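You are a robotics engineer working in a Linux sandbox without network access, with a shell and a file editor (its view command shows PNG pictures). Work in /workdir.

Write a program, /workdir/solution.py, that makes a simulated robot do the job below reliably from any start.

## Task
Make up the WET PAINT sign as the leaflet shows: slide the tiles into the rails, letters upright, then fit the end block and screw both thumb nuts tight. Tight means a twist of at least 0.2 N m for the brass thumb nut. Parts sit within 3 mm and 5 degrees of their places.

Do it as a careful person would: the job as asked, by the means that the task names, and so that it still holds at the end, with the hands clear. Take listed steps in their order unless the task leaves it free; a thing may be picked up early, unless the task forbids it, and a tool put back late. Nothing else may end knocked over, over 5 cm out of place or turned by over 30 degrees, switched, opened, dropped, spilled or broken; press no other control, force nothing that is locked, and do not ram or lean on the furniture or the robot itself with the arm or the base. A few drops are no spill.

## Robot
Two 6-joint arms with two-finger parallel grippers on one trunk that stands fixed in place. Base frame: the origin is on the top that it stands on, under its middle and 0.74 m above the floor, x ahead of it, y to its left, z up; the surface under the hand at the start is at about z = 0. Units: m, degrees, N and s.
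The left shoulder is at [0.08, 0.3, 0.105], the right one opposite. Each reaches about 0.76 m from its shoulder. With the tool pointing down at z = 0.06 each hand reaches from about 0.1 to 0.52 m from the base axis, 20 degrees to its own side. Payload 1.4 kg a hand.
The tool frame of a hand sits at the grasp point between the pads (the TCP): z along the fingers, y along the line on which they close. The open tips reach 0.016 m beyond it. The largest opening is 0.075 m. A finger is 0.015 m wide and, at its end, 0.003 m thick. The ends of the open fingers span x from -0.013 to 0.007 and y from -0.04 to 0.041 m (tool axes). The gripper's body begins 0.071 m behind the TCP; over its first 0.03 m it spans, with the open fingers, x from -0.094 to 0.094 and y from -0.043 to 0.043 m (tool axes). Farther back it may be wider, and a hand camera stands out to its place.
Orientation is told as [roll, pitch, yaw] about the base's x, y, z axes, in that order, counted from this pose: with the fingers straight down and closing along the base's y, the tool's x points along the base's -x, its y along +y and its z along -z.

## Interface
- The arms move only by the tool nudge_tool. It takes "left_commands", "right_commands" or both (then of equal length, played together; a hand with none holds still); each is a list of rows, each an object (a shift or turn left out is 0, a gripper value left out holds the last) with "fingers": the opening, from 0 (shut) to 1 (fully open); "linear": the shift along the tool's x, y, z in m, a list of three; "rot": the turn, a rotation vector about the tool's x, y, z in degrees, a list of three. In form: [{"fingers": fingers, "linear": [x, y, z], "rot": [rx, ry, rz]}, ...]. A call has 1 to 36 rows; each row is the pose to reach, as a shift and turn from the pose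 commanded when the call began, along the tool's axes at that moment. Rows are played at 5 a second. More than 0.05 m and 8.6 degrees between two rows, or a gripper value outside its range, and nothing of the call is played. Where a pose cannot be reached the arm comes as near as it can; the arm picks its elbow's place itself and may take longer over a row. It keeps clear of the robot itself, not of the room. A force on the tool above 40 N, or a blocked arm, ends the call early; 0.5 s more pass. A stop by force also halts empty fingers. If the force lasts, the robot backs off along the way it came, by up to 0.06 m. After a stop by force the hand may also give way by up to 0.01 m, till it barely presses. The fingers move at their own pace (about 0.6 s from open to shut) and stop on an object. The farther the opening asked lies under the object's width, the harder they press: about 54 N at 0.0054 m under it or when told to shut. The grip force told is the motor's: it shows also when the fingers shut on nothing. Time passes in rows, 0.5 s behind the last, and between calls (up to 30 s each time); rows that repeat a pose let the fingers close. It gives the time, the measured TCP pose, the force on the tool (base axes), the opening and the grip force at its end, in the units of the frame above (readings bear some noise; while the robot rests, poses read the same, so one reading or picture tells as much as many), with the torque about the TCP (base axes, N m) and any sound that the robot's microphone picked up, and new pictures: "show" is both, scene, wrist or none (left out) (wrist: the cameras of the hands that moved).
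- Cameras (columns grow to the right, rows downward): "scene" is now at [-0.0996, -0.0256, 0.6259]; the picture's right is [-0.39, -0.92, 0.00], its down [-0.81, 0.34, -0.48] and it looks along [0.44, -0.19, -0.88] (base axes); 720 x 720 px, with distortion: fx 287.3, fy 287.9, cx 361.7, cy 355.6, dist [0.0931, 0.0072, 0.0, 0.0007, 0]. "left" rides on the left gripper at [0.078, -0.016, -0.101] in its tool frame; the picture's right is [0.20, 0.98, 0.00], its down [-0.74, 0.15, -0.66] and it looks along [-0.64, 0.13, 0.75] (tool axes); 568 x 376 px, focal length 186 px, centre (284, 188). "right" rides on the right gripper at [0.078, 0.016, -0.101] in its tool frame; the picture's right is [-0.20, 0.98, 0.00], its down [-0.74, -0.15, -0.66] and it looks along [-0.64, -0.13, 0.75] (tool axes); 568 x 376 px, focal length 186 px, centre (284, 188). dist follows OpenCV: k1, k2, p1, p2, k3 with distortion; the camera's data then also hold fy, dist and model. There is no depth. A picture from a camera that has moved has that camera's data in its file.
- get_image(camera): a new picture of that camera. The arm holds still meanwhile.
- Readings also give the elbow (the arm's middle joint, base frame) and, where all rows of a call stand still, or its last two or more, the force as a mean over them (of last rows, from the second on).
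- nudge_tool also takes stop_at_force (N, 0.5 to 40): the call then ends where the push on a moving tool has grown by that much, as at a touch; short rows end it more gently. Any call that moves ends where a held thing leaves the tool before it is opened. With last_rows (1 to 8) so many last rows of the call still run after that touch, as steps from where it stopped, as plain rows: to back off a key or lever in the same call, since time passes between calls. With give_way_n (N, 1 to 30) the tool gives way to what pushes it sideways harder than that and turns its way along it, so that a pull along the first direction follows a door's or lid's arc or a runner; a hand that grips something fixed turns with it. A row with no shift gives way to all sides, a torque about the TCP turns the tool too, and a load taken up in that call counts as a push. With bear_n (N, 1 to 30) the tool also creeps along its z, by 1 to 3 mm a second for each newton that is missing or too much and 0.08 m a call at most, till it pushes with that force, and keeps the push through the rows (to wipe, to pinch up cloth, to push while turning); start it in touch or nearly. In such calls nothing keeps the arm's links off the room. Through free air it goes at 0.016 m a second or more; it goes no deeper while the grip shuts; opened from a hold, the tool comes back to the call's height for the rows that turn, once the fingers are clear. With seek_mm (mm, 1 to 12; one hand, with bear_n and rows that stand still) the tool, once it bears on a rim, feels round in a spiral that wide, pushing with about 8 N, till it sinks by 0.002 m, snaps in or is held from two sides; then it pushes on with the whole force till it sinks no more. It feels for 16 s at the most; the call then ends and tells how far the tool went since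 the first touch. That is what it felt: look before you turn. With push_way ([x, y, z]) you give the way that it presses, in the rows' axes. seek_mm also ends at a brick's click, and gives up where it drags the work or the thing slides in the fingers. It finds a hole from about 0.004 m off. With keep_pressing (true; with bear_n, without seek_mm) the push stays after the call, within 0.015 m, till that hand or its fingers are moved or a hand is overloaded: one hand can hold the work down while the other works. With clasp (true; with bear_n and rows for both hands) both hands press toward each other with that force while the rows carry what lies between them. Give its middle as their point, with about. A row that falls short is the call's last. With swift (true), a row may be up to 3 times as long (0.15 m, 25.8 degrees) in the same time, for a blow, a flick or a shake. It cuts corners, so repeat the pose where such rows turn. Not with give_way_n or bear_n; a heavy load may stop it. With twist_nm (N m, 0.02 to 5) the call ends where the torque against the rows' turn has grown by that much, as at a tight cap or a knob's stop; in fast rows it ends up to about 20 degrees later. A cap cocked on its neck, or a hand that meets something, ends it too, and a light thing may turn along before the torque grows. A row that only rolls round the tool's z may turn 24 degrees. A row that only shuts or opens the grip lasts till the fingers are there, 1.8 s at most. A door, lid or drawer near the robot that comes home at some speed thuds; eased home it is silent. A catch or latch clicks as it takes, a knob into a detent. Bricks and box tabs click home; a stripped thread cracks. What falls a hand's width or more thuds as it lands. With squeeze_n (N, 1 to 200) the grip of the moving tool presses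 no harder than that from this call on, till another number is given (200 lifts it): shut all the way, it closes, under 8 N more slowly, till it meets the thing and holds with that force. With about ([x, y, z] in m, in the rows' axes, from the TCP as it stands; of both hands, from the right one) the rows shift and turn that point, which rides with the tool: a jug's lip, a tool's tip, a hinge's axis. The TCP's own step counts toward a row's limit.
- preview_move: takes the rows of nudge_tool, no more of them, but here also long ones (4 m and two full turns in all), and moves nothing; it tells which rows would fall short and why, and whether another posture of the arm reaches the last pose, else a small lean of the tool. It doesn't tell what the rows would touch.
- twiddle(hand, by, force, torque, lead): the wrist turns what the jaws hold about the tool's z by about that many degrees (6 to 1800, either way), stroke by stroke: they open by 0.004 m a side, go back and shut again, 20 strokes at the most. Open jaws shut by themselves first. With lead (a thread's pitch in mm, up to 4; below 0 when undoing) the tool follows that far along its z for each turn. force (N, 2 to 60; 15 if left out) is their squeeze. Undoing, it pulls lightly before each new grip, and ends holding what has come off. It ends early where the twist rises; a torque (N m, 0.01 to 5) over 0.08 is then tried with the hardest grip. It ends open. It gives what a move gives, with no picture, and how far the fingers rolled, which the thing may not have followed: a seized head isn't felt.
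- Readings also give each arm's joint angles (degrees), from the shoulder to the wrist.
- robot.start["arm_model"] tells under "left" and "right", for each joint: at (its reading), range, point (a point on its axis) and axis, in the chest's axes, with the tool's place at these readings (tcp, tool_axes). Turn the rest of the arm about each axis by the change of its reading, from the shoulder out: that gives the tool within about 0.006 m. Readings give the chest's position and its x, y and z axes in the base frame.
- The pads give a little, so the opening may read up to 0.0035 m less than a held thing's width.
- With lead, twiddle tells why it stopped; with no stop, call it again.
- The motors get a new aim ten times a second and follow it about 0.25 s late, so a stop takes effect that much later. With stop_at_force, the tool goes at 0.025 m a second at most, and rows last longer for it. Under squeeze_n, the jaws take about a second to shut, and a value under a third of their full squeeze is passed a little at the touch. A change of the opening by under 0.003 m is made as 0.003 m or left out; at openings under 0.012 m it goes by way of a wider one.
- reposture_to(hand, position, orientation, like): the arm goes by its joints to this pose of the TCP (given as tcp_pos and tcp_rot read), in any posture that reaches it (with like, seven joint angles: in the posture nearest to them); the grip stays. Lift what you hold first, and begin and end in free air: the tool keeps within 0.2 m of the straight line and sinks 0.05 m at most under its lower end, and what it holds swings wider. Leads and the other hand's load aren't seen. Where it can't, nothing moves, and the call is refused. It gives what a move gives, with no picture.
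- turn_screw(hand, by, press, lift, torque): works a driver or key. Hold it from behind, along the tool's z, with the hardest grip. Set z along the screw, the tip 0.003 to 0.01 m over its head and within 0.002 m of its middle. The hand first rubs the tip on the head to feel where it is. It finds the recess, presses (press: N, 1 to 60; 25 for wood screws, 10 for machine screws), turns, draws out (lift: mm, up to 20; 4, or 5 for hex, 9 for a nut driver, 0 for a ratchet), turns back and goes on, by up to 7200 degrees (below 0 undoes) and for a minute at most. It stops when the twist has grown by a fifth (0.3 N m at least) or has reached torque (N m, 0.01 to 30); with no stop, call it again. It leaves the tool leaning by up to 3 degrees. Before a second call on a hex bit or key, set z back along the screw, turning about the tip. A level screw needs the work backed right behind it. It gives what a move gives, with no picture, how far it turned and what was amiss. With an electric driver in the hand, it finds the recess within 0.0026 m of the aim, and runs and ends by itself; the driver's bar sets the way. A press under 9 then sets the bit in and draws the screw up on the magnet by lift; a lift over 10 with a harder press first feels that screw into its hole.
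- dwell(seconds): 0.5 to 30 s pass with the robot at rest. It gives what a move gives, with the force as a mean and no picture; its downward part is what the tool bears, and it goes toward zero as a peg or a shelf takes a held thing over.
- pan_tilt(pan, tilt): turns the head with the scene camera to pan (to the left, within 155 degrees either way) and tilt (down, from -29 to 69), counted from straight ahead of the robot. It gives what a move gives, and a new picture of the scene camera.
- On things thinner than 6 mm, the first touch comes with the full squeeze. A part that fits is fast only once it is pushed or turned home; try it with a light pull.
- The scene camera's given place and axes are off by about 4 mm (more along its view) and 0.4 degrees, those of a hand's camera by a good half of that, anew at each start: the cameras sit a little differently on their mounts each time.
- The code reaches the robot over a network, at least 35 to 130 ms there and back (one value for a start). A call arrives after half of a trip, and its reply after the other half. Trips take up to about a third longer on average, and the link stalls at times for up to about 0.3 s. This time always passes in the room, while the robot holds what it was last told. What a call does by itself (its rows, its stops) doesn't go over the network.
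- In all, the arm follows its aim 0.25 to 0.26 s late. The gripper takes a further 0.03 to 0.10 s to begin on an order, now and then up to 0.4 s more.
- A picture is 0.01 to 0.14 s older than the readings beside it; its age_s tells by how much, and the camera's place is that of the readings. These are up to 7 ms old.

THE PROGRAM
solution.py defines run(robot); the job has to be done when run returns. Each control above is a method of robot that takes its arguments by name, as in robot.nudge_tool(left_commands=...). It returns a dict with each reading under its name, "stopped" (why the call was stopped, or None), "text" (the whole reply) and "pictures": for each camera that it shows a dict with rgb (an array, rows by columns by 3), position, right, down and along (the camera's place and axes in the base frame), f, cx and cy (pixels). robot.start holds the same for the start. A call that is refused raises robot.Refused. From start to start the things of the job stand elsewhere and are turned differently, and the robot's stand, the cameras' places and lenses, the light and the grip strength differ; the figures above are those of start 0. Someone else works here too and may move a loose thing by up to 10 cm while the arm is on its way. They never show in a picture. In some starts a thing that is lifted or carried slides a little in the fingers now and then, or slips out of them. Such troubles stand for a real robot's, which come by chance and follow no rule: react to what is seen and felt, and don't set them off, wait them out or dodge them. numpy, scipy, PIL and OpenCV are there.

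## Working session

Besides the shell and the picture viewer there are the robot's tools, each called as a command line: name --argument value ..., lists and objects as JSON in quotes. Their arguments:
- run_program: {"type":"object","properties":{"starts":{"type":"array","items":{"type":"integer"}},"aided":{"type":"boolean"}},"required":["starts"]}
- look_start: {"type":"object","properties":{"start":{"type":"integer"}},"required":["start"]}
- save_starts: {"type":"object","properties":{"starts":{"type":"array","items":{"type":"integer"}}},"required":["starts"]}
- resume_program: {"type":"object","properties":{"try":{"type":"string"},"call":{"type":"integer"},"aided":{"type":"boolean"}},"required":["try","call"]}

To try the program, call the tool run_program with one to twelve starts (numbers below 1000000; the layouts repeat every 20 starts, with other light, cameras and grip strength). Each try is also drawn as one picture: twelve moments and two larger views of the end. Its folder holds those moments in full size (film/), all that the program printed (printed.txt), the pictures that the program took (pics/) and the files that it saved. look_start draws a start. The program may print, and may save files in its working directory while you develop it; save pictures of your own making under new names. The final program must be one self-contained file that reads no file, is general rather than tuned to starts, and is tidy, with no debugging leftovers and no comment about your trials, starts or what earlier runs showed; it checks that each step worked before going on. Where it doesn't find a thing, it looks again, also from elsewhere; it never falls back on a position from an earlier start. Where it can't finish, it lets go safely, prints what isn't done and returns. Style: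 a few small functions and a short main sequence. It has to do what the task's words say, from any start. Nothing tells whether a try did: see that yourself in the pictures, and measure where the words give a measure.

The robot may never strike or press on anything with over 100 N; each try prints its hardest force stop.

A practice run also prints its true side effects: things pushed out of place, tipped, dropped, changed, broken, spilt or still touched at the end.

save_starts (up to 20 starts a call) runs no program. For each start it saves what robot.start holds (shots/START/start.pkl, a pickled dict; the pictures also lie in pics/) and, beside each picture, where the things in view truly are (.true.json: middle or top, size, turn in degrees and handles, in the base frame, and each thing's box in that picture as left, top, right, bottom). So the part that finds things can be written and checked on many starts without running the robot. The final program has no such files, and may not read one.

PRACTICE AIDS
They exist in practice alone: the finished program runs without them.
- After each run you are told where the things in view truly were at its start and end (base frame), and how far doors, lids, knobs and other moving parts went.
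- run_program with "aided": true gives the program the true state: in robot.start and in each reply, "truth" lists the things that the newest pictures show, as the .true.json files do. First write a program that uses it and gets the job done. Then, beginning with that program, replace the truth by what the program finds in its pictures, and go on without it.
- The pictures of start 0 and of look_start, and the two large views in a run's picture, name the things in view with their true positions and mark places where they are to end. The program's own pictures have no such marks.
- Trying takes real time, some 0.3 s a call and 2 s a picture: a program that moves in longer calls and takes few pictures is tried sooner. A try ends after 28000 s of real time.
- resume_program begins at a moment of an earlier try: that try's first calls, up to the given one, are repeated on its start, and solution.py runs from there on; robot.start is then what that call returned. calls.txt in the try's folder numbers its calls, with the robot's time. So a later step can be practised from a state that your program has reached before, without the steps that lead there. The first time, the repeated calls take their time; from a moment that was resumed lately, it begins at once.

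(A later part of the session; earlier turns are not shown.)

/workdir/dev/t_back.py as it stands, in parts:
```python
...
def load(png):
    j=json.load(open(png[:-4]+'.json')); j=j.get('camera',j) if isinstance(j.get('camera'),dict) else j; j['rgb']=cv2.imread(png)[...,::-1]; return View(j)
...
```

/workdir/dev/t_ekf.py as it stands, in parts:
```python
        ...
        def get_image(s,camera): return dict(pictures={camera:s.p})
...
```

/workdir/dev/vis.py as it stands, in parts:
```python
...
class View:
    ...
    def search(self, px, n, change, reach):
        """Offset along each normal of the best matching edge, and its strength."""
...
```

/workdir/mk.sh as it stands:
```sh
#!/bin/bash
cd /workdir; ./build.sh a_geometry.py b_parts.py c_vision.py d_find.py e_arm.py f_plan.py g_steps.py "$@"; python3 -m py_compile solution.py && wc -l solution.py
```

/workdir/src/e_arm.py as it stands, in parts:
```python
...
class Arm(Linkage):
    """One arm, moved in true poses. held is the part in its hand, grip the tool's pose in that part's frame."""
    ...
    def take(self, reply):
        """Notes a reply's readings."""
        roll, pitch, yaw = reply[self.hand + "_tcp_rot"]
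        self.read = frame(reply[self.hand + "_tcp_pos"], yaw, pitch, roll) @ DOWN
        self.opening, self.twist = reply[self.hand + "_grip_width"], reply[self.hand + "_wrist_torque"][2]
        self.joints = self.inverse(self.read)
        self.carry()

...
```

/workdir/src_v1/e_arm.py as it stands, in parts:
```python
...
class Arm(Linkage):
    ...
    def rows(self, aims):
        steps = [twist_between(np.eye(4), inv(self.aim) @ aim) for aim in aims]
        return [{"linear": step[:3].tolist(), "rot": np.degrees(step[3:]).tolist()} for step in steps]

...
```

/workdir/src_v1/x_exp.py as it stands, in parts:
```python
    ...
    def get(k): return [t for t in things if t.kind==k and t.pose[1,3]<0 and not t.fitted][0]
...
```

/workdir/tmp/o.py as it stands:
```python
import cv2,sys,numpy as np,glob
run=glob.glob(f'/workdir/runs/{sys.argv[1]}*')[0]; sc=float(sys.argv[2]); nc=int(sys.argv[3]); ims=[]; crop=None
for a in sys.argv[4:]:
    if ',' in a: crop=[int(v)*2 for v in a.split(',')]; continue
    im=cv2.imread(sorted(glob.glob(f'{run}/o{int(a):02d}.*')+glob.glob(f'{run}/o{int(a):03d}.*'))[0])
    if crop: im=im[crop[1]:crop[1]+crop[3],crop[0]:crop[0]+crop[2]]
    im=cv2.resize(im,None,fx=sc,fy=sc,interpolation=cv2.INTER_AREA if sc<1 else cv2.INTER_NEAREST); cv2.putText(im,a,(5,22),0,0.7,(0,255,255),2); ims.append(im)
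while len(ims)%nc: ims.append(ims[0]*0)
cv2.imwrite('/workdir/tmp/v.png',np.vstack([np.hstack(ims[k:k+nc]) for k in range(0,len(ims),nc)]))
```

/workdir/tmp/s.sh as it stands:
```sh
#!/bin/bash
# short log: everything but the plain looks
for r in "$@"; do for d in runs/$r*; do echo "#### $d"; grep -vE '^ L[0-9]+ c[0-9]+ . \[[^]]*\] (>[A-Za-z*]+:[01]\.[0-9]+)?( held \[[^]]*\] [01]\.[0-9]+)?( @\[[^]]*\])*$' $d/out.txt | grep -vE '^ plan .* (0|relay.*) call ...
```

```bash
cd /workdir; tmp/s.sh 027 | grep -v '^ L' | grep -v '^ S1 \|^ cal \|^== [fpt]' | cut -c1-170
```

```text
#### runs/027_start100
 plan block [ 386. -671.    4.] right turn 90 lean 16 1 calls 2
== a thumb nut t=625 call [365]
   settle left [-0.4 -0.5 -0.3 -0.1  0.1 -0. ] 12
   settle left [ 0.5 -1.3 -4.9  0.   0.1 -0. ] 5
 strokes right lean 0 [  90. -108.]
   !! call 494 ['stopped in row 33 (right hand): the torque grew by the amount asked; the commanded pose is now the measured one']
  wring 0.53
== a thumb nut t=955 call [506]
 plan nut [  99. -458.    0.] right turn 180 lean 0 4 calls 2
   settle left [ 0.4  1.3  1.1  0.2 -0.3  0. ] 5
 strokes right lean 0 [  75. -123.]
   settle left [-1.2  0.4 -2.6 -0.   0.4 -0.1] 4
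   settle left [ 0.1 -1.7 -1.7  0.1  0.4 -0.2] 4
   !! call 648 ['stopped in row 26 (right hand): the torque grew by the amount asked; the commanded pose is now the measured one']
  wring 0.50
The sign is made up.
END t=1351 calls 670 real 1113
#### runs/027_start103
   effort 1
   effort 2
tile 4 of PAINT: the N has been moved
 S54 board[303, 72, 0]:0.93 P:0.96 A:0.91 I:0.71 tray:0.67 tray:0.64 N:0.96 T:0.92 nut[73, -174, 0]:0.76 nut[256, -118, 0]:0.77 block[432, -354, 4]:0.75
   settle left [-0.4  0.5 -4.6  0.   0.2  0.1] 4
tile 4 of PAINT: the fingers do not get down beside the N
 S57 board[304, 76, 0]:0.94 P:0.98 A:0.80 I:0.72 tray:0.67 tray:0.57 N:0.92 T:0.87 nut[74, -169, 0]:0.76 nut[257, -114, 0]:0.76 block[432, -349, 4]:0.96
 plan block [ 432. -349.    4.] right turn 90 lean 0 1 calls 5
== a thumb nut t=647 call [351]
 strokes right lean 0 [300. 102.]
   !! call 465 ['stopped in row 26 (right hand): the torque grew by the amount asked; the commanded pose is now the measured one']
  wring 0.41
== a thumb nut t=981 call [482]
 plan nut [  73. -172.    0.] right turn -120 lean 16 relay [ 280. -120.] 90 calls 69
   !! call 555 ["right hand out of reach, : row 1 (row 1: the arm would meet the robot's body; short by 0.004 m and 0.0 degrees)"]
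   !! call 557 ["right hand out of reach, : row 1 (row 1: the arm would meet the robot's body; short by 0.006 m and 0.0 degrees)"]
   !! call 558 ["right hand out of reach, : row 1 (row 1: the arm would meet the robot's body; short by 0.007 m and 0.0 degrees)"]
   !! call 559 ["right hand out of reach, : row 1 (row 1: the arm would meet the robot's body; short by 0.007 m and 0.0 degrees)"]
   !! call 560 ["right hand out of reach, : row 1 (row 1: the arm would meet the robot's body; short by 0.006 m and 0.0 degrees)"]
   !! call 561 ["right hand out of reach, : row 1 (row 1: the arm would meet the robot's body; short by 0.007 m and 0.0 degrees)"]
   !! call 562 ["right hand out of reach, : row 1 (row 1: the arm would meet the robot's body; short by 0.006 m and 0.0 degrees)"]
   !! call 563 ["right hand out of reach, : row 1 (row 1: the arm would meet the robot's body; short by 0.006 m and 0.0 degrees)"]
   !! call 564 ["right hand out of reach, : row 1 (row 1: the arm would meet the robot's body; short by 0.006 m and 0.0 degrees)"]
   settle left [ -2.    0.3 -26.9  -0.1   0.3  -0.4] 8
   !! call 565 ["right hand out of reach, : row 1 (row 1: the arm would meet the robot's body; short by 0.006 m and 0.0 degrees)"]
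   !! call 566 ["right hand out of reach, : row 1 (row 1: the arm would meet the robot's body; short by 0.006 m and 0.0 degrees)"]
   !! call 567 ["right hand out of reach, : row 1 (row 1: the arm would meet the robot's body; short by 0.006 m and 0.0 degrees)"]
   !! call 568 ["right hand out of reach, : row 1 (row 1: the arm would meet the robot's body; short by 0.007 m and 0.0 degrees)"]
   !! call 569 ["right hand out of reach, : row 1 (row 1: the arm would meet the robot's body; short by 0.007 m and 0.0 degrees)"]
   settle left [ -2.    0.3 -38.8  -0.1   0.3  -0.4] 4
a thumb nut: the fingers do not get down beside the nut
 S96 board[302, 71, 0]:0.79 tray:0.65 tray:0.62 nut[73, -174, 0]:0.76
 plan nut [  73. -174.   -0.] right turn -120 lean 24 relay [160. 140.] 90 calls 85
 plan nut [161. 140.   0.] left turn -90 lean 0 9 calls 5
   settle left [ 1.  -1.9 -6.5 -0.3 -0.3  0.2] 4
a thumb nut: the fingers do not get down beside the nut
 S102 board[303, 75, 0]:0.78 tray:0.59 tray:0.61 nut[164, 141, 0]:0.76
 plan nut [164. 141.   0.] left turn -150 lean 0 11 calls 2
   settle left [-0.4 -0.7 -0.6 -0.2 -0.2 -0.1] 5
   settle left [ 0.8 -0.6 -1.1 -0.2 -0.1  0.1] 5
   settle left [ 0.5 -0.6 -0.8 -0.1 -0.2  0. ] 5
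   settle left [ 0.1 -0.5  7.6 -0.1 -0.1  0.1] 12
   settle left [ 0.2 -0.6  5.5 -0.1  0.  -0. ] 12
 strokes left lean 8 [180. -18.]
   !! call 888 ['stopped in row 26 (left hand): the torque grew by the amount asked; the commanded pose is now the measured one']
  wring 0.53
The sign is made up.
END t=1614 calls 903 real 1336
#### runs/027_start104
   settle left [-0.4 -0.6 -2.3 -0.1 -0.1  0. ] 2
 plan block [ 378. -539.    4.] right turn 90 lean 16 1 calls 5
   settle left [ 1.6  0.4  3.7  0.2 -0.2 -0.1] 12
== a thumb nut t=893 call [528]
 plan nut [ 241. -278.   -0.] right turn -90 lean 8 3 calls 2
   settle left [-0.4  1.   0.4  0.  -0.2 -0.2] 12
   settle left [-0.5  0.4 -6.5 -0.1 -0.1  0.1] 5
 strokes left lean 0 [315. 117.]
   !! call 663 ['stopped in row 30 (left hand): the torque grew by the amount asked; the commanded pose is now the measured one']
  wring 0.51
== a thumb nut t=1228 call [674]
 plan nut [ 145. -351.    0.] right turn 120 lean 0 relay [220.  20.] -150 calls 12
 plan nut [221.  20.   0.] left turn 120 lean 16 5 calls 5
   settle left [ 1.1 -0.4 -0.5 -0.  -0.3 -0.1] 5
 strokes left lean 16 [300. 180.]
   settle left [ 0.3  0.4  1.7 -0.3 -0.3  0.1] 4
   !! call 870 ['stopped in row 19 (left hand): the torque grew by the amount asked; the commanded pose is now the measured one']
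  wring 0.53
The sign is made up.
END t=1698 calls 886 real 1294
#### runs/027_start107
   effort 1
 plan T [172. 282.   4.] left turn 90 lean 16 relay [160. 120.] -90 calls 12
   effort 1
   effort 2
tile 5 of *WET*: the * has been moved
 S35 board[250, 1, 0]:0.93 *:1.00 W:0.88 E:0.93 T:0.23 tray:0.47 tray:0.75 *:0.94 A:0.88 T:0.94 N:0.98 P:0.94 I:0.92 nut[203, -223, 0]:0.75 nut[219, -391, 4]:0.76 block[3
   settle left [ 1.2  1.1  0.8  0.3 -0.7  0.3] 2
   settle left [ 0.4 -1.1  1.5 -0.3 -0.   0.1] 4
 plan block [ 306. -515.    4.] right turn 90 lean 0 1 calls 5
   settle left [-0.7 -0.3 -4.7 -0.2  0.1  0.1] 5
   settle left [ 0.2 -1.1 -4.6 -0.5  0.1 -0.1] 5
   settle left [-0.3 -1.5  0.   0.   0.2 -0.2] 12
== a thumb nut t=831 call [496]
 strokes right lean 8 [330. 132.]
   !! call 624 ['stopped in row 26 (right hand): the torque grew by the amount asked; the commanded pose is now the measured one']
  wring 0.48
== a thumb nut t=1191 call [641]
 plan nut [ 219. -395.    4.] right turn 120 lean 0 3 calls 2
   effort 1
   effort 2
 strokes right lean 0 [285. 125.]
   !! call 786 ['stopped in row 21 (right hand): the torque grew by the amount asked; the commanded pose is now the measured one']
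  wring 0.13
   !! call 806 ['stopped in row 22 (right hand): the torque grew by the amount asked; the commanded pose is now the measured one']
  wring 0.11
   !! call 826 ['stopped in row 11 (right hand): the torque grew by the amount asked; the commanded pose is now the measured one']
  wring 0.46
The sign is made up.
END t=1632 calls 848 real 1285
#### runs/027_start108
 plan W [ 398. -380.    4.] right turn 90 lean 0 relay [ 180. -240.] 0 calls 11
   effort 1
   effort 2
tile 3 of *WET*: the E has been moved
 S22 board[261, -94, 0]:0.98 *:1.00 W:0.89 tray:0.60 tray:0.65 *:0.98 A:0.96 T:0.97 N:1.00 T:1.00 P:0.97 I:0.98 E:0.93 nut[228, -467, 4]:0.76 nut[208, -396, 4]:0.76 block
 plan * [ 160. -240.    0.] right turn 90 lean 0 relay [ 160. -240.] -120 calls 11
 plan * [ 159. -240.    0.] right turn 90 lean 0 relay [ 160. -240.] -120 calls 11
tile 5 of *WET*: the * cannot be brought to the board
 S45 board[261, -94, 0]:0.98 *:0.98 W:0.97 E:1.00 T:0.87 tray:0.68 tray:0.55 A:0.97 T:0.97 *:1.00 N:1.00 P:0.97 I:0.97 nut[228, -467, 4]:0.76 nut[208, -396, 4]:0.76 block
 plan * [ 161. -239.   -0.] right turn 90 lean 8 relay [ 160. -240.] -120 calls 13
 plan * [ 160. -240.    0.] right turn 90 lean 0 relay [ 160. -240.] -120 calls 11
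 plan * [ 160. -240.    0.] right turn 90 lean 0 relay [ 160. -240.] -120 calls 11
tile 5 of *WET*: the * cannot be brought to the board
 S55 board[259, -97, 0]:0.98 *:1.00 W:1.00 E:0.98 T:0.83 tray:0.00 tray:0.65 A:0.98 T:0.99 *:1.00 N:1.00 P:1.00 I:1.00 nut[226, -469, 4]:0.74 nut[206, -398, 4]:0.76 block
 plan * [ 159. -246.   -0.] right turn 90 lean 8 relay [ 160. -240.] -120 calls 13
 plan * [ 160. -242.    0.] right turn 90 lean 0 relay [ 160. -240.] -120 calls 10
 plan * [ 161. -240.    0.] right turn 90 lean 0 relay [ 160. -240.] -120 calls 10
tile 5 of *WET*: the * cannot be brought to the board
 S65 board[260, -95, 0]:0.97 *:0.98 W:1.00 E:0.98 T:0.94 tray:0.70 tray:0.75 A:0.99 T:0.98 *:1.00 N:1.00 P:0.98 I:1.00 nut[227, -468, 4]:0.74 nut[207, -397, 4]:0.76 block
 plan * [ 162. -241.    0.] right turn 90 lean 8 relay [ 160. -240.] -120 calls 15
 plan * [ 161. -241.    0.] right turn 90 lean 0 relay [ 160. -240.] -120 calls 12
 plan * [ 160. -240.    0.] right turn 90 lean 0 relay [ 160. -240.] -120 calls 12
   !! call 510 ["right hand out of reach, : row 3 (row 3: the arm would meet the robot's body; short by 0.004 m and 0.0 degrees)"]
   !! call 512 ["right hand out of reach, : row 1 (row 1: the arm would meet the robot's body; short by 0.006 m and 0.0 degrees)"]
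   !! call 513 ["right hand out of reach, : row 1 (row 1: the arm would meet the robot's body; short by 0.006 m and 0.0 degrees)"]
   !! call 514 ["right hand out of reach, : row 1 (row 1: the arm would meet the robot's body; short by 0.006 m and 0.0 degrees)"]
   !! call 515 ["right hand out of reach, : row 1 (row 1: the arm would meet the robot's body; short by 0.006 m and 0.0 degrees)"]
   !! call 516 ["right hand out of reach, : row 1 (row 1: the arm would meet the robot's body; short by 0.006 m and 0.0 degrees)"]
   !! call 517 ["right hand out of reach, : row 1 (row 1: the arm would meet the robot's body; short by 0.007 m and 0.0 degrees)"]
   !! call 518 ["right hand out of reach, : row 1 (row 1: the arm would meet the robot's body; short by 0.006 m and 0.0 degrees)"]
   !! call 519 ["right hand out of reach, : row 1 (row 1: the arm would meet the robot's body; short by 0.006 m and 0.0 degrees)"]
   settle left [-1.6 -0.  -7.7  0.1 -0.1 -0.3] 8
   !! call 520 ["right hand out of reach, : row 1 (row 1: the arm would meet the robot's body; short by 0.005 m and 0.0 degrees)"]
   !! call 521 ["right hand out of reach, : row 1 (row 1: the arm would meet the robot's body; short by 0.006 m and 0.0 degrees)"]
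   !! call 522 ["right hand out of reach, : row 1 (row 1: the arm would meet the robot's body; short by 0.006 m and 0.0 degrees)"]
   !! call 523 ["right hand out of reach, : row 1 (row 1: the arm would meet the robot's body; short by 0.006 m and 0.0 degrees)"]
   !! call 524 ["right hand out of reach, : row 1 (row 1: the arm would meet the robot's body; short by 0.006 m and 0.0 degrees)"]
   settle left [ -1.6  -0.  -19.7   0.   -0.1  -0.3] 4
tile 5 of *WET*: the fingers do not get down beside the *
 S74 board[261, -94, 0]:0.98 *:0.98 W:0.97 E:1.00 T:1.00 tray:0.62 tray:0.62 A:0.98 T:0.97 *:1.00 N:1.00 P:0.93 I:0.97 nut[228, -467, 4]:0.76 nut[208, -396, 4]:0.76 block
 plan * [ 161. -242.   -0.] right turn 90 lean 8 relay [ 160. -240.] -120 calls 12
 plan * [ 161. -240.    0.] right turn 90 lean 0 relay [ 160. -240.] -120 calls 10
 plan * [ 162. -239.    0.] right turn 90 lean 0 relay [ 160. -240.] -120 calls 10
tile 5 of *WET*: the * cannot be brought to the board
 S90 board[259, -97, 0]:0.97 *:1.00 W:1.00 E:1.00 T:1.00 tray:0.00 tray:0.65 A:1.00 T:1.00 *:1.00 N:1.00 P:1.00 I:0.98 nut[206, -398, 4]:0.76 nut[226, -469, 4]:0.74 block
tile 5 of *WET*: the * cannot be brought to the board
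 S100 board[260, -95, 0]:0.97 *:0.98 W:1.00 E:1.00 T:1.00 tray:0.72 tray:0.81 A:0.99 T:1.00 *:1.00 N:1.00 P:0.95 I:1.00 nut[207, -397, 4]:0.76 nut[227, -468, 4]:0.74 bloc
   settle left [ 2.2 -0.2  0.8 -0.1 -0.9  0.2] 2
   settle left [ 0.5 -1.1 -0.2 -0.1 -0.2 -0. ] 8
 plan A [ 402. -453.    4.] right turn 90 lean 0 relay [ 180. -240.] 0 calls 11
 plan T [ 313. -385.    4.] right turn 90 lean 0 relay [ 180. -240.] 0 calls 11
   settle left [ 1.5 -0.6  0.4 -0.  -0.7  0.1] 2
 plan block [ 352. -535.    4.] right turn 90 lean 0 1 calls 2
   settle left [ 0.2 -0.9  0.3 -0.   0.1 -0.2] 5
== a thumb nut t=1292 call [961]
 strokes right lean 8 [285. 165.]
   !! call 1192 ['stopped in row 16 (right hand): the torque grew by the amount asked; the commanded pose is now the measured one']
  wring 0.39
== a thumb nut t=1721 call [1210]
   settle left [ 0.7  0.1  0.2  0.   0.  -0.1] 5
 strokes right lean 8 [   0. -198.]
   !! call 1343 ['stopped in row 27 (right hand): the torque grew by the amount asked; the commanded pose is now the measured one']
  wring 0.51
The sign is made up.
END t=2091 calls 1361 real 1657
#### runs/027_start116
   effort 1
   effort 2
   effort 1
tile 4 of *WET*: the tile is not in its rail
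 S34 board[256, 110, 0]:0.92 *:0.98 W:1.00 E:1.00 tray:0.88 tray:0.00 A:0.93 *:0.99 T:0.98 T[341, 156, 14]:0.97 N:0.93 I:0.92 nut[97, -104, 0]:0.77 nut[259, -226, 4]:0.76
tile 5 of *WET*: the * sits badly in the hand
 S41 board[256, 110, 0]:0.90 *:0.98 W:1.00 E:1.00 T:1.00 tray:0.93 tray:0.00 A:0.98 *:0.99 T:1.00 N:0.94 I:0.90 nut[97, -104, 0]:0.77 nut[259, -226, 4]:0.70 block[354, -3
tile 5 of *WET*: the * sits badly in the hand
 S46 board[255, 110, 0]:0.89 *:0.92 W:1.00 E:1.00 T:0.98 tray:0.82 tray:0.72 A:0.98 *:0.98 T:0.94 N:0.99 I:0.96 P:0.98 nut[97, -104, 0]:0.76 nut[258, -226, 4]:0.80 block[
tile 5 of *WET*: the * sits badly in the hand
 S51 board[255, 110, 0]:0.93 *:0.95 W:1.00 E:1.00 T:1.00 tray:0.88 tray:0.85 A:0.93 *:0.98 T:0.95 N:0.97 I:0.91 P:0.94 nut[97, -104, 0]:0.75 nut[258, -226, 4]:0.71 block[
tile 5 of *WET*: the * sits badly in the hand
 S56 board[256, 110, 0]:0.93 *:0.97 W:1.00 E:1.00 T:1.00 tray:0.93 tray:0.00 A:0.91 *:0.96 T:1.00 N:0.85 I:0.87 nut[97, -104, 0]:0.77 nut[259, -226, 4]:0.72 block[354, -3
tile 5 of *WET*: the * sits badly in the hand
 S67 board[255, 110, 0]:0.91 *:0.89 W:1.00 E:1.00 T:0.98 tray:0.80 tray:0.75 A:0.95 *:0.99 T:0.90 N:0.99 I:0.96 P:0.99 nut[97, -104, 0]:0.76 nut[258, -226, 4]:0.74 block[
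   settle left [-0.7 -0.1 -9.7 -0.3  0.4 -0.1] 4
tile 1 of PAINT: the fingers do not get down beside the P
 S80 board[256, 110, 0]:0.98 tray:0.85 tray:0.00 A:0.88 T:1.00 N:0.90 I:0.93 nut[97, -104, 0]:0.77 nut[259, -226, 4]:0.72 block[354, -369, 4]:1.00 P:0.03
   settle left [-0.8 -0.   1.1 -0.2 -0.2 -0.1] 4
 plan block [241. -80.   0.] left turn 90 lean 0 1 calls 4
   settle left [-0.3 -0.1 -4.2  0.1 -0.1  0. ] 5
   settle left [ 0.6 -0.5  1.1 -0.2 -0.3  0. ] 5
== a thumb nut t=1292 call [664]
 plan nut [  98. -104.    0.] left turn 180 lean 8 4 calls 2
   settle left [ 0.8  0.6  1.1  0.1 -0.1  0.1] 12
   settle left [-0.7  0.1 -4.8 -0.   0.2 -0.1] 5
 strokes left lean 0 [  75. -123.]
   !! call 794 ['stopped in row 26 (left hand): the torque grew by the amount asked; the commanded pose is now the measured one']
  wring 0.45
== a thumb nut t=1657 call [811]
 plan nut [ 257. -225.    4.] right turn -60 lean 16 4 calls 5
   settle left [-0.8 -0.4 -5.3  0.1 -0.   0.1] 5
   settle left [-0.3 -0.6 -1.3 -0.2  0.2  0. ] 12
   settle left [-1.9 -0.4 -5.  -0.4  0.3 -0. ] 5
   settle left [ 0.5  1.1  2.2  0.1 -0.1  0.1] 12
   settle left [-1.1  0.3 -4.9 -0.   0.1  0.1] 5
   settle left [-0.  -0.4 -4.7 -0.1  0.2  0.2] 5
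a thumb nut: the nut does not catch
 S169 board[257, 110, 0]:0.97 tray:0.85 tray:0.00 nut[258, -225, 4]:0.76
 plan nut [ 258. -225.    4.] right turn -120 lean 16 6 calls 2
   settle left [-1.3 -1.2 -1.3 -0.3  0.4  0.1] 12
   settle left [-0.6 -0.7 -4.9 -0.4  0.2  0. ] 5
 strokes left lean 0 [  60. -138.]
   !! call 1084 ['stopped in row 27 (left hand): the torque grew by the amount asked; the commanded pose is now the measured one']
  wring 0.52
The sign is made up.
END t=2236 calls 1102 real 1674
```

```bash
cd /workdir && grep -n -A48 '== tile 4 of \*WET' runs/027_start116/out.txt | cut -c1-170
```

```text
42:== tile 4 of *WET* t=272 call [135]
43- plan T [225. 417.   4.] left turn 90 lean 16 0 calls 2
44- L29 c139 l [ 0.5 -0.2  0.4 -0.  -0.3  0.1] >T:0.89
45- L30 c141 l [-0.  -0.   0.1 -0.   0.1  0. ] >T:0.86
46- L31 c149 l [-0.3  0.2 -0.8 -0.1 -0.   0.1] >board:0.86 held [-0.4 -3.1 -0.9 -0.6  0.2 -0.1] 0.76
47- L32 c151 l [ 0.2  0.   0.   0.1  0.  -0. ] >board:0.81 held [ 0.3  0.2  0.2  0.2 -0.1  0.1] 0.77
48-   effort 1
49- L33 c157 l [-0.5 -0.8 -0.4 -0.1 -0.1 -0.1] >T:0.86 @[89.1 36.7 13.7  0.7]
50-tile 4 of *WET*: the tile is not in its rail
51- S34 board[256, 110, 0]:0.92 *:0.98 W:1.00 E:1.00 tray:0.88 tray:0.00 A:0.93 *:0.99 T:0.98 T[341, 156, 14]:0.97 N:0.93 I:0.92 nut[97, -104, 0]:0.77 nut[259, -226, 4]:0
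52- L35 c167 l [0.7 1.1 1.4 0.1 0.  0.1] >board:0.90
53- L36 c173 l [-0.1 -1.1 -0.6 -0.1 -0.  -0.1] >T:0.98 @[76.7 36.3 13.9  0.4]
54-== tile 5 of *WET* t=348 call [173]
55- plan * [ 324. -291.    4.] right turn 90 lean 0 relay [260. -60.] 60 calls 5
56- L37 c180 r [0.4 0.4 0.4 0.2 0.1 0.1] >*:0.96 nut:0.15
57- L38 c182 r [-0.3  0.2  0.2  0.1 -0.   0. ] >*:0.98 nut:0.17
58- L39 c189 r FAIL[ 0.  -0.1 -0.1 -0.  -0.  -0. ] board:0.21 E:0.39 held [0. 0. 0. 0. 0. 0.] 0.00
59-tile 5 of *WET*: the * sits badly in the hand
60- L40 c192 r [-0.1  0.8  0.5  0.1  0.1  0.1] nut:0.15 held [ 0.   0.  -0.4 -0.1 -0.   0. ] 0.64
61- S41 board[256, 110, 0]:0.90 *:0.98 W:1.00 E:1.00 T:1.00 tray:0.93 tray:0.00 A:0.98 *:0.99 T:1.00 N:0.94 I:0.90 nut[97, -104, 0]:0.77 nut[259, -226, 4]:0.70 block[354,
62- plan * [ 325. -292.    4.] right turn 90 lean 0 relay [260. -60.] 60 calls 2
63- L42 c204 r [ 0.1 -0.4 -0.2 -0.   0.  -0.1] >*:0.96 nut:0.12
64- L43 c206 r [ 0.1  0.3  0.2  0.  -0.1  0. ] >*:0.98 nut:0.07
65- L44 c213 r FAIL[-0.  -0.1 -0.1 -0.  -0.  -0. ] N:0.55 P:0.53 held [0. 0. 0. 0. 0. 0.] 0.00
66-tile 5 of *WET*: the * sits badly in the hand
67- L45 c216 r [-0.4  0.8  0.4  0.   0.2  0.1] nut:0.14 held [ 0.6 -0.7 -0.6 -0.2 -0.1  0.2] 0.63
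68- S46 board[255, 110, 0]:0.89 *:0.92 W:1.00 E:1.00 T:0.98 tray:0.82 tray:0.72 A:0.98 *:0.98 T:0.94 N:0.99 I:0.96 P:0.98 nut[97, -104, 0]:0.76 nut[258, -226, 4]:0.80 blo
69- plan * [ 326. -291.    4.] right turn 90 lean 0 relay [260. -60.] 60 calls 2
70- L47 c228 r [ 0.3 -0.3 -0.1  0.  -0.1 -0.1] >*:0.91 nut:0.12
71- L48 c230 r [ 0.2  0.2  0.  -0.  -0.   0.1] >*:0.99 nut:0.14
72- L49 c238 r FAIL[-0.  -0.1 -0.1 -0.  -0.  -0. ] N:0.41 held [0. 0. 0. 0. 0. 0.] 0.00
73-tile 5 of *WET*: the * sits badly in the hand
74- L50 c241 r [-0.1  0.5  0.2  0.   0.1  0.1] nut:0.14 held [-0.2  0.5 -0.9 -0.1  0.   0.2] 0.60
75- S51 board[255, 110, 0]:0.93 *:0.95 W:1.00 E:1.00 T:1.00 tray:0.88 tray:0.85 A:0.93 *:0.98 T:0.95 N:0.97 I:0.91 P:0.94 nut[97, -104, 0]:0.75 nut[258, -226, 4]:0.71 blo
76- plan * [ 327. -290.    4.] right turn 90 lean 8 relay [260. -60.] 60 calls 2
77- L52 c253 r [-0.1 -0.5 -0.  -0.   0.  -0.1] >*:0.97 nut:0.14
78- L53 c255 r [ 0.1  0.3  0.1 -0.  -0.   0. ] >*:0.98
79- L54 c262 r FAIL[ 0.  -0.1 -0.1  0.  -0.  -0. ] board:0.16 E:0.15 T:0.02 N:0.50 P:0.49 held [0. 0. 0. 0. 0. 0.] 0.00
80-tile 5 of *WET*: the * sits badly in the hand
81- L55 c265 r [-0.3  0.6  0.3 -0.   0.1  0.1] nut:0.46 held [ 0.3  0.7  2.  -0.7 -2.5 -0.1] 0.60
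82- S56 board[256, 110, 0]:0.93 *:0.97 W:1.00 E:1.00 T:1.00 tray:0.93 tray:0.00 A:0.91 *:0.96 T:1.00 N:0.85 I:0.87 nut[97, -104, 0]:0.77 nut[259, -226, 4]:0.72 block[354,
83- L57 c275 l [-1.2  6.9  1.5 -0.3  1.3 -0.6] >board:0.78
84- L58 c277 l [ 1.8 -0.1  0.  -0.   0.2 -0.6] N:0.43 I:0.46
85- L59 c279 l [ 0.6 -0.2  0.4 -0.7  0.   0.1] 
86- L60 c283 r [ 0.5  1.3  1.   0.1 -1.2 -1.3] >board:0.86 nut:0.33
87- L61 c285 r [-0.3  2.1 -0.3 -0.3  0.2  0.2] 
88- L62 c287 r [ 2.1  0.8  0.8  0.5 -0.5  0. ] block:0.53
89- cal left [ 0.2  0.5  0.   1.5 -1.3 -0.7] [ 8.6  6.5 -0.5 -0.4 -0.7 -0. ] lens [-2.6  0.9 -0.3  0.  -0.1 -0.3] 0.88
90- cal right [ 0.2  0.2 -0.1 -0.4 -0.2  1.3] [ 0.8 -1.2  0.4 -0.1 -0.4  0.1] lens [ 1.7  1.2 -3.4  0.1  0.1  0.3] 0.97
```

```bash
cd /workdir && python3 tmp/o.py 027_start116 1.0 3 160,80,260,220 39 40 32 33 77 78; grep -A12 '== tile 1 of PAINT' runs/027_start116/out.txt | cut -c1-170
```

```text
== tile 1 of PAINT t=786 call [369]
 plan P [236. 507.   4.] left turn -90 lean 8 0 calls 2
 L78 c374 l [-2.  -2.   2.9  0.2  0.2  0. ] >P:0.99
 L79 c376 l [-0.5  1.1 -0.5  0.   0.   0.1] >P:0.91
   settle left [-0.7 -0.1 -9.7 -0.3  0.4 -0.1] 4
tile 1 of PAINT: the fingers do not get down beside the P
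 S80 board[256, 110, 0]:0.98 tray:0.85 tray:0.00 A:0.88 T:1.00 N:0.90 I:0.93 nut[97, -104, 0]:0.77 nut[259, -226, 4]:0.72 block[354, -369, 4]:1.00 P:0.03
 plan P [237. 509.   4.] left turn -90 lean 8 0 calls 2
 L81 c392 l [ 0.2 -0.4 -0.3  0.  -0.1 -0.1] >P:0.97
 L82 c394 l [ 0.2  0.4 -0.4  0.  -0.   0.1] >P:0.92
 L83 c404 l [ 0.5 -0.4  0.2 -0.2 -0.1  0. ] >board:0.96 held [ 0.3  0.7 -0.   0.6  0.2 -0.2] 0.97
 L84 c406 l [-0.1 -0.2 -0.4  0.  -0.1  0. ] >board:0.87 held [-0.7 -0.3  0.4 -0.1 -0.5  0.1] 0.93
 L85 c412 l [-0.1 -0.3  0.  -0.  -0.2 -0. ] nut:0.33 >P:0.97 @[ 81.5 -35.4  13.7   0.4]
```

View /workdir/tmp/v.png

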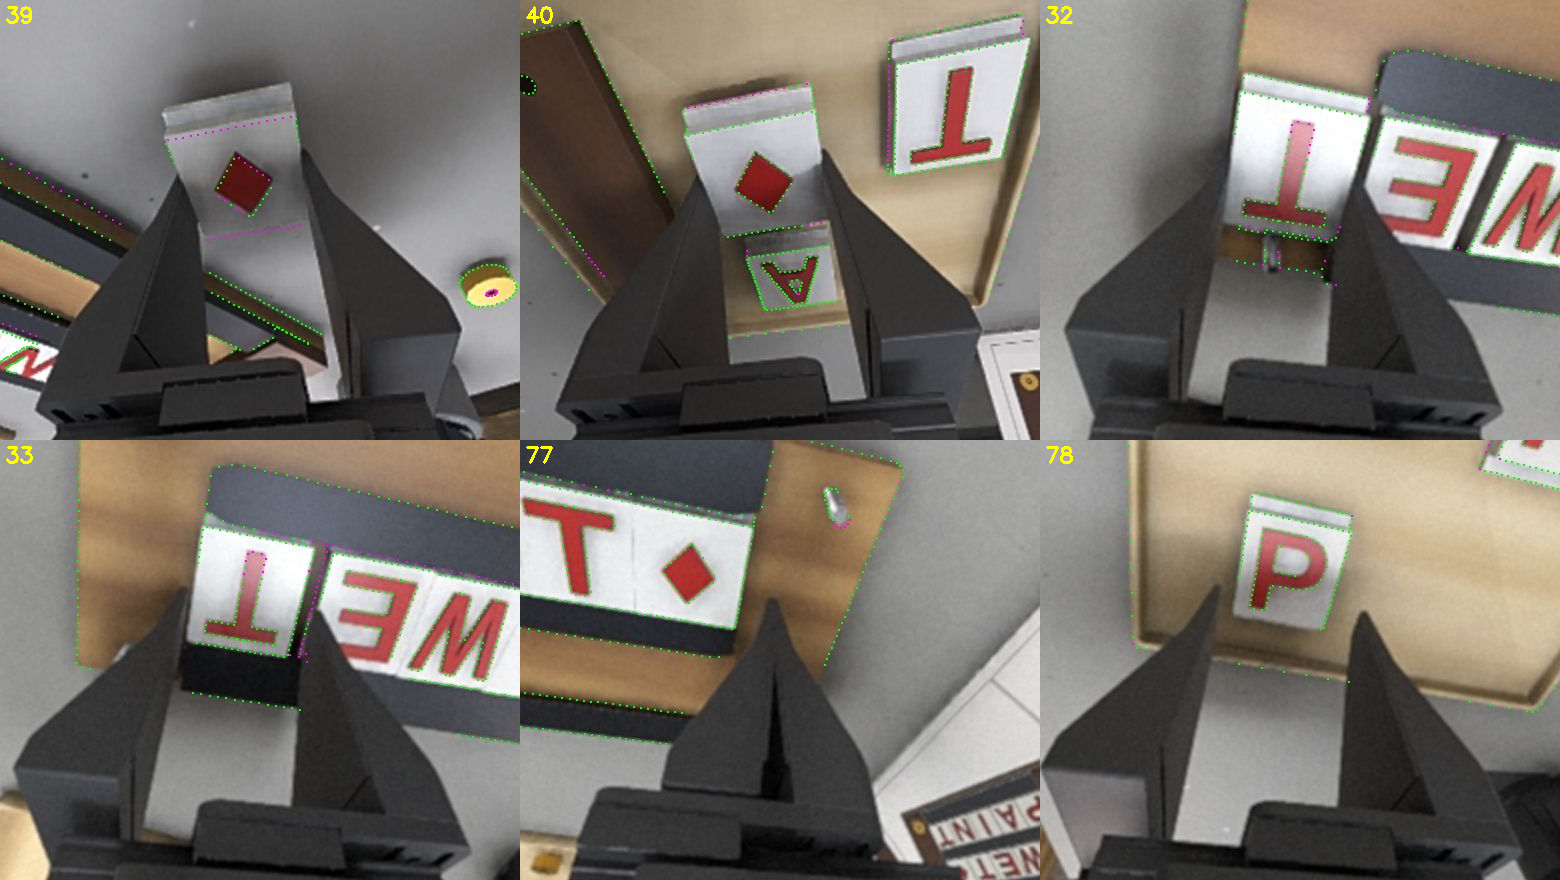

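```bash
cd /workdir && cat > tmp/c.py <<'E'
import sys,pickle,glob,re,numpy as np
run=glob.glob(f'/workdir/runs/{sys.argv[1]}*')[0]; a,b=int(sys.argv[2]),int(sys.argv[3])
for n,k,t in pickle.load(open(run+'/calls.pkl','rb')):
    if a<=n<=b:
        h='left' if 'left_commands' in k else 'right'; rows=k[h+'_commands']
        g=lambda key:re.search(h+'.'+key+r': (.*)',t).group(1)
        print(n,h[0],len(rows),(np.array(rows[-1]['linear'])*1000).round(1),np.round(rows[-1]['rot'],1),rows[-1].get('fingers',''),'pos',(np.array(eval(g('tcp_pos')))*1000).round(1),g('tcp_rot'),'F',g('contact_force'),'T',g('wrist_torque'),g('grip_width'))
E
python3 tmp/c.py 027_start116 372 384; python3 tmp/c.py 027_start116 390 400; python3 tmp/c.py 027_start116 150 156
```

```text
372 l 36 [275.6 -29.9 -11.3] [   2.1   -5.5 -185.8] 0.6960000000000001 pos [305.4 423.8  72.1] [-4.8, 1.1, 102.5] F [2.3, 0.5, 2.6] T [0.04, 0.07, 0.06] 0.0521
373 l 15 [-101.8   57.7    2.9] [  3.1  -0.4 -70.9] 0.6960000000000001 pos [226.  510.   64.4] [-3.2, 6.5, 173.5] F [1.3, -1.3, 3.7] T [-0.05, 0.11, 0.07] 0.0521
375 l 3 [-0.2 -3.2 23.3] [-0.2  0.2  0.5]  pos [229.3 514.9  40.6] [-3.1, 6.6, 173.3] F [0.2, 0.3, 1.6] T [-0.07, 0.06, 0.01] 0.0521
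377 l 1 [0.1 2.2 3.9] [-0.2  0.2  0.2]  pos [229.9 512.5  37.2] [-2.8, 6.6, 172.9] F [-1.0, -1.3, 1.2] T [-0.09, 0.06, 0.0] 0.0521
378 l 3 [-1.  -0.6 10.5] [ 0.1 -0.1  0.1]  pos [230.7 514.3  33.3] [-3.2, 6.8, 172.9] F [-0.5, 2.6, 8.4] T [-0.33, 0.2, -0.11] 0.0521
379 l 1 [-0.4  1.3 -3.3] [-0.3 -0.  -0.1]  pos [231.1 514.1  33.8] [-3.1, 6.9, 172.9] F [-0.5, 2.6, 5.2] T [-0.14, 0.15, -0.02] 0.0521
380 l 1 [-1.1  1.3 -0.7] [-0.2 -0.1 -0.1]  pos [230.7 514.   33.9] [-3.1, 7.0, 172.9] F [0.8, 2.0, 4.2] T [-0.18, 0.11, -0.02] 0.0521
381 l 1 [-0.8  1.2 -0.2] [-0.2 -0.2 -0.1]  pos [230.8 513.8  33.8] [-3.2, 7.0, 173.4] F [0.9, 2.2, 3.3] T [-0.11, 0.08, -0.03] 0.0521
382 l 1 [-1.  1. -0.] [-0.3 -0.2  0.3]  pos [230.4 512.8  33.8] [-3.2, 7.2, 173.1] F [0.4, 0.9, 4.1] T [-0.1, 0.1, 0.01] 0.0521
383 l 1 [ 0.  0. -0.] [-0.  0. -0.] 0.8013333333333333 pos [230.6 512.4  33.5] [-3.1, 7.1, 173.2] F [0.6, 0.4, 3.8] T [-0.05, 0.03, -0.02] 0.0601
384 l 3 [  8.5  -5.3 -29.8] [ 1.2  0.8 -0.1]  pos [231.9 511.3  56.2] [-2.8, 7.2, 173.3] F [-0.4, 0.4, -1.9] T [-0.02, -0.03, 0.01] 0.0601
390 l 36 [ 247.8 -233.1   22.6] [ 5.8  1.6 29.9] 1.0 pos [281.3 363.7 123.2] [-2.7, -1.1, 70.4] F [0.0, 1.0, 0.8] T [0.0, 0.03, -0.01] 0.075
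391 l 21 [-123.2  100.3   60.1] [   5.2    0.4 -102.1] 1.0 pos [230.3 512.8  60.4] [-3.1, 6.7, 172.8] F [1.6, 1.0, 1.4] T [-0.06, 0.07, 0.02] 0.075
393 l 3 [-1.8  3.3 19.5] [ 0.1 -0.1 -0.8]  pos [231.5 511.3  40.5] [-3.2, 6.7, 173.5] F [1.1, 4.4, 0.8] T [0.0, 0.0, 0.02] 0.075
395 l 1 [-1.4  2.1  3.1] [-0.3  0.  -0.3]  pos [230.3 509.3  37.5] [-2.7, 6.6, 173.8] F [0.2, -0.4, 1.1] T [0.01, -0.03, -0.01] 0.075
396 l 3 [-0.4 -1.  11.4] [ 0.2 -0.   0.3]  pos [231.7 511.7  27.5] [-3.1, 6.7, 173.7] F [-1.2, -0.2, 1.7] T [-0.02, 0.03, -0.01] 0.075
397 l 1 [-1.6  2.3  2.1] [-0.2  0.  -0.1]  pos [230.3 508.3  23.7] [-2.7, 6.6, 173.7] F [-0.7, 1.9, 1.0] T [-0.07, 0.06, -0.04] 0.075
398 l 1 [-0.3 -1.  -1. ] [ 0.2  0.1 -0.1]  pos [229.8 509.1  23.7] [-2.7, 6.6, 173.8] F [0.2, 0.4, 0.7] T [0.02, 0.0, 0.03] 0.075
399 l 1 [ 0.3 -0.4 -1. ] [0.2 0.1 0. ]  pos [230.3 508.6  24.3] [-3.0, 6.7, 173.6] F [1.7, 5.9, -0.5] T [-0.1, 0.0, -0.08] 0.075
400 l 1 [0. 0. 0.] [0. 0. 0.] 0.0 pos [229.5 509.3  24.5] [-3.0, 6.7, 173.8] F [-0.6, -0.1, 0.3] T [0.01, 0.02, 0.04] 0.0431
150 l 3 [-5.7  3.7 24. ] [ 0.6 -0.3  0.2]  pos [385.3 162.1  37.6] [-2.2, 14.7, 96.3] F [0.2, -0.3, 0.6] T [-0.01, 0.05, -0.03] 0.0431
152 l 1 [-0.4 -0.4  4.7] [-0.1  0.4 -0.1]  pos [386.4 161.5  33. ] [-2.3, 15.0, 96.3] F [-0.3, -0.5, 1.4] T [-0.02, 0.02, 0.0] 0.0431
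153 l 1 [-0.1  0.4  1.1] [-0.2  0.1 -0.1]  pos [385.8 161.2  31.1] [-1.9, 15.2, 96.4] F [-1.4, 0.4, 0.2] T [0.07, 0.04, -0.01] 0.0431
154 l 1 [ 0.  0. -0.] [ 0. -0. -0.] 0.6346666666666667 pos [386.6 161.2  31.5] [-2.0, 15.4, 96.4] F [-0.8, 0.0, 0.1] T [0.03, -0.03, -0.02] 0.0471
155 l 10 [-2.  56.6 -4.8] [-0.1 -0.1 -0.2]  pos [337.8 155.9  32.6] [-3.4, 15.4, 96.4] F [2.0, 0.2, -0.1] T [0.01, -0.09, -0.02] 0.0471
156 l 3 [  7.5  -8.9 -23.3] [1.6 0.1 0.3]  pos [337.7 156.8  54.1] [-2.8, 15.2, 96.6] F [-0.9, -0.3, -2.6] T [-0.03, -0.07, 0.02] 0.0471
```

```bash
cd /workdir && grep -B4 -A1 'do not get down beside the N\|6.5 -0.3 -0.3' runs/027_start103/out.txt | cut -c1-150;  grep -B22 'does not catch' runs/027_start116/out.txt | cut -c1-170
```

```text
 plan N [323. 385.   4.] left turn 90 lean 0 0 calls 2
 L55 c259 l [-0.9 -1.1  0.2 -0.  -0.1 -0.1] >N:0.95
 L56 c261 l [ 0.5 -0.1 -0.1  0.  -0.1 -0.1] >N:0.98
   settle left [-0.4  0.5 -4.6  0.   0.2  0.1] 4
tile 4 of PAINT: the fingers do not get down beside the N
 S57 board[304, 76, 0]:0.94 P:0.98 A:0.80 I:0.72 tray:0.67 tray:0.57 N:0.92 T:0.87 nut[74, -169, 0]:0.76 nut[257, -114, 0]:0.76 block[432, -349, 4]:0.
--
 L99 c674 r [-0.3 -0.2 -0.7 -0.   0.1 -0. ]  held [-0.9 -0.2 -0.7  0.1  0.2  0.1] 0.69
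 plan nut [161. 140.   0.] left turn -90 lean 0 9 calls 5
 L100 c684 l [-0.4  0.1  0.7 -0.1  0.   0.1] >nut:0.78
 L101 c686 l [-0.1 -0.6 -0.1  0.1 -0.  -0.1] >nut:0.82
   settle left [ 1.  -1.9 -6.5 -0.3 -0.3  0.2] 4
a thumb nut: the fingers do not get down beside the nut
 L152 c829 r [ 1.5 -0.5 -1.7  0.   0.1 -0.1] >board:0.78 held [-0.3 -0.4 -1.  -0.2 -0.2  0. ] 1.00 @[138.5 -73.7  47.  120.4] @[138.5 -73.7  47.  120.4]
 L153 c831 r [ 0.1  0.2 -0.4  0.1  0.1  0. ] >board:0.75 held [ 0.5 -0.1 -0.1 -0.1 -0.   0. ] 1.00 @[137.3 -74.7  38.2 120.1] @[137.3 -74.7  38.2 120.1]
 L154 c835 r [-0.6  0.3 -0.1 -0.  -0.   0. ] >board:0.76 held [ 0.   0.  -0.3  0.   0.1 -0. ] 1.00 @[137.1 -73.9  38.9 120. ] @[137.1 -73.9  38.9 120. ]
   settle left [-0.8 -0.4 -5.3  0.1 -0.   0.1] 5
 L155 c842 r [ 0.6  0.2  0.8  0.2 -0.3  0.2]  held [-0.7  0.7 -0.3  0.  -0.1 -0. ] 1.00 @[141.8 -75.2  39.2  50.1] @[141.8 -75.2  39.2  50.1]
 L156 c845 r [-1.1  0.7 -0.4 -0.2  0.2 -0. ] >board:0.78 held [ 0.5 -0.6  0.4  0.   0.2 -0. ] 0.96 @[136.9 -73.8  46.  119.9] @[136.9 -73.8  46.  119.9]
 L157 c847 r [-0.2  0.1 -0.5 -0.   0.1 -0. ] >board:0.74 held [-0.3 -0.2 -0.1 -0.1  0.2  0. ] 1.00 @[137.3 -73.3  38.2 119.8] @[137.3 -73.3  38.2 119.8]
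   settle left [-0.3 -0.6 -1.3 -0.2  0.2  0. ] 12
 L158 c860 r [ 0.6 -0.5  0.1  0.1  0.  -0.1] >board:0.76 held [ 0.3  0.1  0.2  0.1  0.  -0. ] 1.00 @[138.1 -74.3  40.6 119.9] @[138.1 -74.3  40.6 119.9]
   settle left [-1.9 -0.4 -5.  -0.4  0.3 -0. ] 5
 L159 c873 r [ 0.7 -0.4  0.9  0.2 -0.3  0.1]  held [-0.8  1.  -0.4  0.1 -0.1 -0. ] 1.00 @[142.1 -75.8  39.1  50.1] @[142.1 -75.8  39.1  50.1]
 L160 c876 r [-1.3  0.9 -0.8 -0.2  0.2 -0. ] >board:0.77 held [ 0.8 -1.2  0.5 -0.1  0.1  0. ] 1.00 @[137.  -74.2  45.4 119.9] @[137.  -74.2  45.4 119.9]
 L161 c878 r [ 0.7 -0.1 -0.5 -0.   0.  -0. ] >board:0.76 held [ 0.   0.5 -0.4 -0.1 -0.1  0. ] 1.00 @[136.6 -74.4  37.1 119.9] @[136.6 -74.4  37.1 119.9]
   settle left [ 0.5  1.1  2.2  0.1 -0.1  0.1] 12
 L162 c891 r [-0.2 -0.2 -0.1  0.   0.1 -0. ] >board:0.76 held [ 0.1 -0.1 -0.2 -0.1 -0.   0. ] 1.00 @[136.5 -75.7  37.4 119.9] @[136.5 -75.7  37.4 119.9]
   settle left [-1.1  0.3 -4.9 -0.   0.1  0.1] 5
 L163 c903 r [ 0.7 -0.5  1.3  0.2 -0.3  0.1]  held [-0.7  0.4  0.   0.1  0.3 -0. ] 1.00 @[141.6 -75.4  39.2  50.5] @[141.6 -75.4  39.2  50.5]
 L164 c906 r [-1.2  0.7 -1.1 -0.2  0.2 -0. ] >board:0.78 held [ 0.7 -0.9  0.1 -0.1 -0.2  0. ] 0.97 @[137.  -73.3  47.  120. ] @[137.  -73.3  47.  120. ]
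 L165 c908 r [ 0.4  0.  -0.2  0.1  0.1  0. ] >board:0.76 held [ 0.6 -0.4  0.  -0.3 -0.2  0.1] 1.00 @[136.1 -74.1  37.2 120.1] @[136.1 -74.1  37.2 120.1]
 L166 c914 r [ 1.1 -1.1  0.2 -0.  -0.1 -0.1] >board:0.76 held [-0.3  1.1 -0.1  0.2  0.2 -0.1] 1.00 @[137.9 -74.7  39.6 119.9] @[137.9 -74.7  39.6 119.9]
   settle left [-0.  -0.4 -4.7 -0.1  0.2  0.2] 5
 L167 c929 r [-0.3  0.4  1.   0.1 -0.1  0.1]  held [-0.8  0.5 -0.5  0.1  0.1 -0. ] 1.00 @[141.1 -74.1  39.3  50.5] @[141.1 -74.1  39.3  50.5]
a thumb nut: the nut does not catch
```

```bash
cd /workdir && python3 tmp/c.py 027_start116 830 842; cat > src/z_t.py <<'E'

def _run(robot):
    a=Arm(robot,'right')
    print(a.read[:3,3]*1000)
    r=robot.nudge_tool(right_commands=[{}]*2,bear_n=6,seek_mm=3,push_way=(a.read[:3,:3].T@[0,0,-1]).tolist())
    print(r['text']); a.take(r); print(a.read[:3,3]*1000)
    cv2.imwrite('o001.jpg',cv2.resize(robot.get_image(camera='right')['pictures']['right']['rgb'][:,:,::-1],None,fx=2,fy=2))
E
./mk.sh z_debug.py z_t.py
```

```text
830 r 1 [2.1 2.3 7.8] [ 0.2  0.3 -0.1]  pos [398.9  45.6  59.3] [0.7, -15.1, 67.5] F [0.6, 1.1, -0.8] T [0.01, 0.01, 0.01] 0.0254
832 r 1 [-0.5  0.3 -1. ] [ 0.5 -0.2 -0.1]  pos [397.6  45.1  57. ] [0.3, -15.0, 67.7] F [2.6, 1.3, 0.2] T [-0.02, 0.06, -0.01] 0.0254
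833 r 1 [-1.2 -0.6 -0.1] [ 0.2 -0.3  0.1]  pos [398.4  45.8  59. ] [0.2, -15.3, 67.7] F [-1.7, -1.4, -0.6] T [0.02, -0.02, 0.03] 0.0254
834 r 1 [-0.6 -0.2 -1.3] [ 0.1 -0.   0.1]  pos [399.   46.1  59.8] [0.2, -15.4, 67.5] F [-1.0, -0.6, -1.9] T [0.02, 0.03, 0.02] 0.0254
836 r 1 [ 1.5 -0.3  5.1] [-0.  -0.1 -0. ]  pos [400.7  45.8  59.5] [0.0, -15.8, 67.4] F [8.3, 7.7, 3.6] T [-0.13, 0.06, -0.02] 0.0254
837 r 1 [1.8 1.3 4.7] [-0.2  0.3 -0.1]  pos [398.8  47.4  58.5] [0.0, -16.1, 67.7] F [-5.1, -5.8, -0.1] T [-0.02, -0.03, -0.05] 0.0254
838 r 1 [ 1.5 -0.9  1.2] [-0.1  0.6  0.2]  pos [399.8  46.2  59.1] [-0.1, -16.0, 67.6] F [-0.8, -0.1, 2.1] T [0.03, 0.04, 0.0] 0.0254
839 r 1 [ 0.3  0.3 -0.7] [-0.3  0.5  0.1]  pos [399.8  46.4  59.3] [0.2, -15.4, 67.5] F [3.6, 3.0, 1.4] T [0.0, 0.0, 0.02] 0.0254
840 r 1 [ 0.5  0.3 -0.3] [-0.  -0.1 -0. ]  pos [400.1  46.2  59.2] [0.2, -15.4, 67.4] F [1.5, 1.4, 3.4] T [-0.07, 0.09, -0.01] 0.0254
841 r 14 [-2.9  2.9  3.1] [18.7 -0.3 67.3]  pos [400.2  48.1  58.7] [0.0, -16.0, -2.4] F [-3.2, -5.6, 0.7] T [0.04, 0.01, 0.03] 0.0254
1524 solution.py
```

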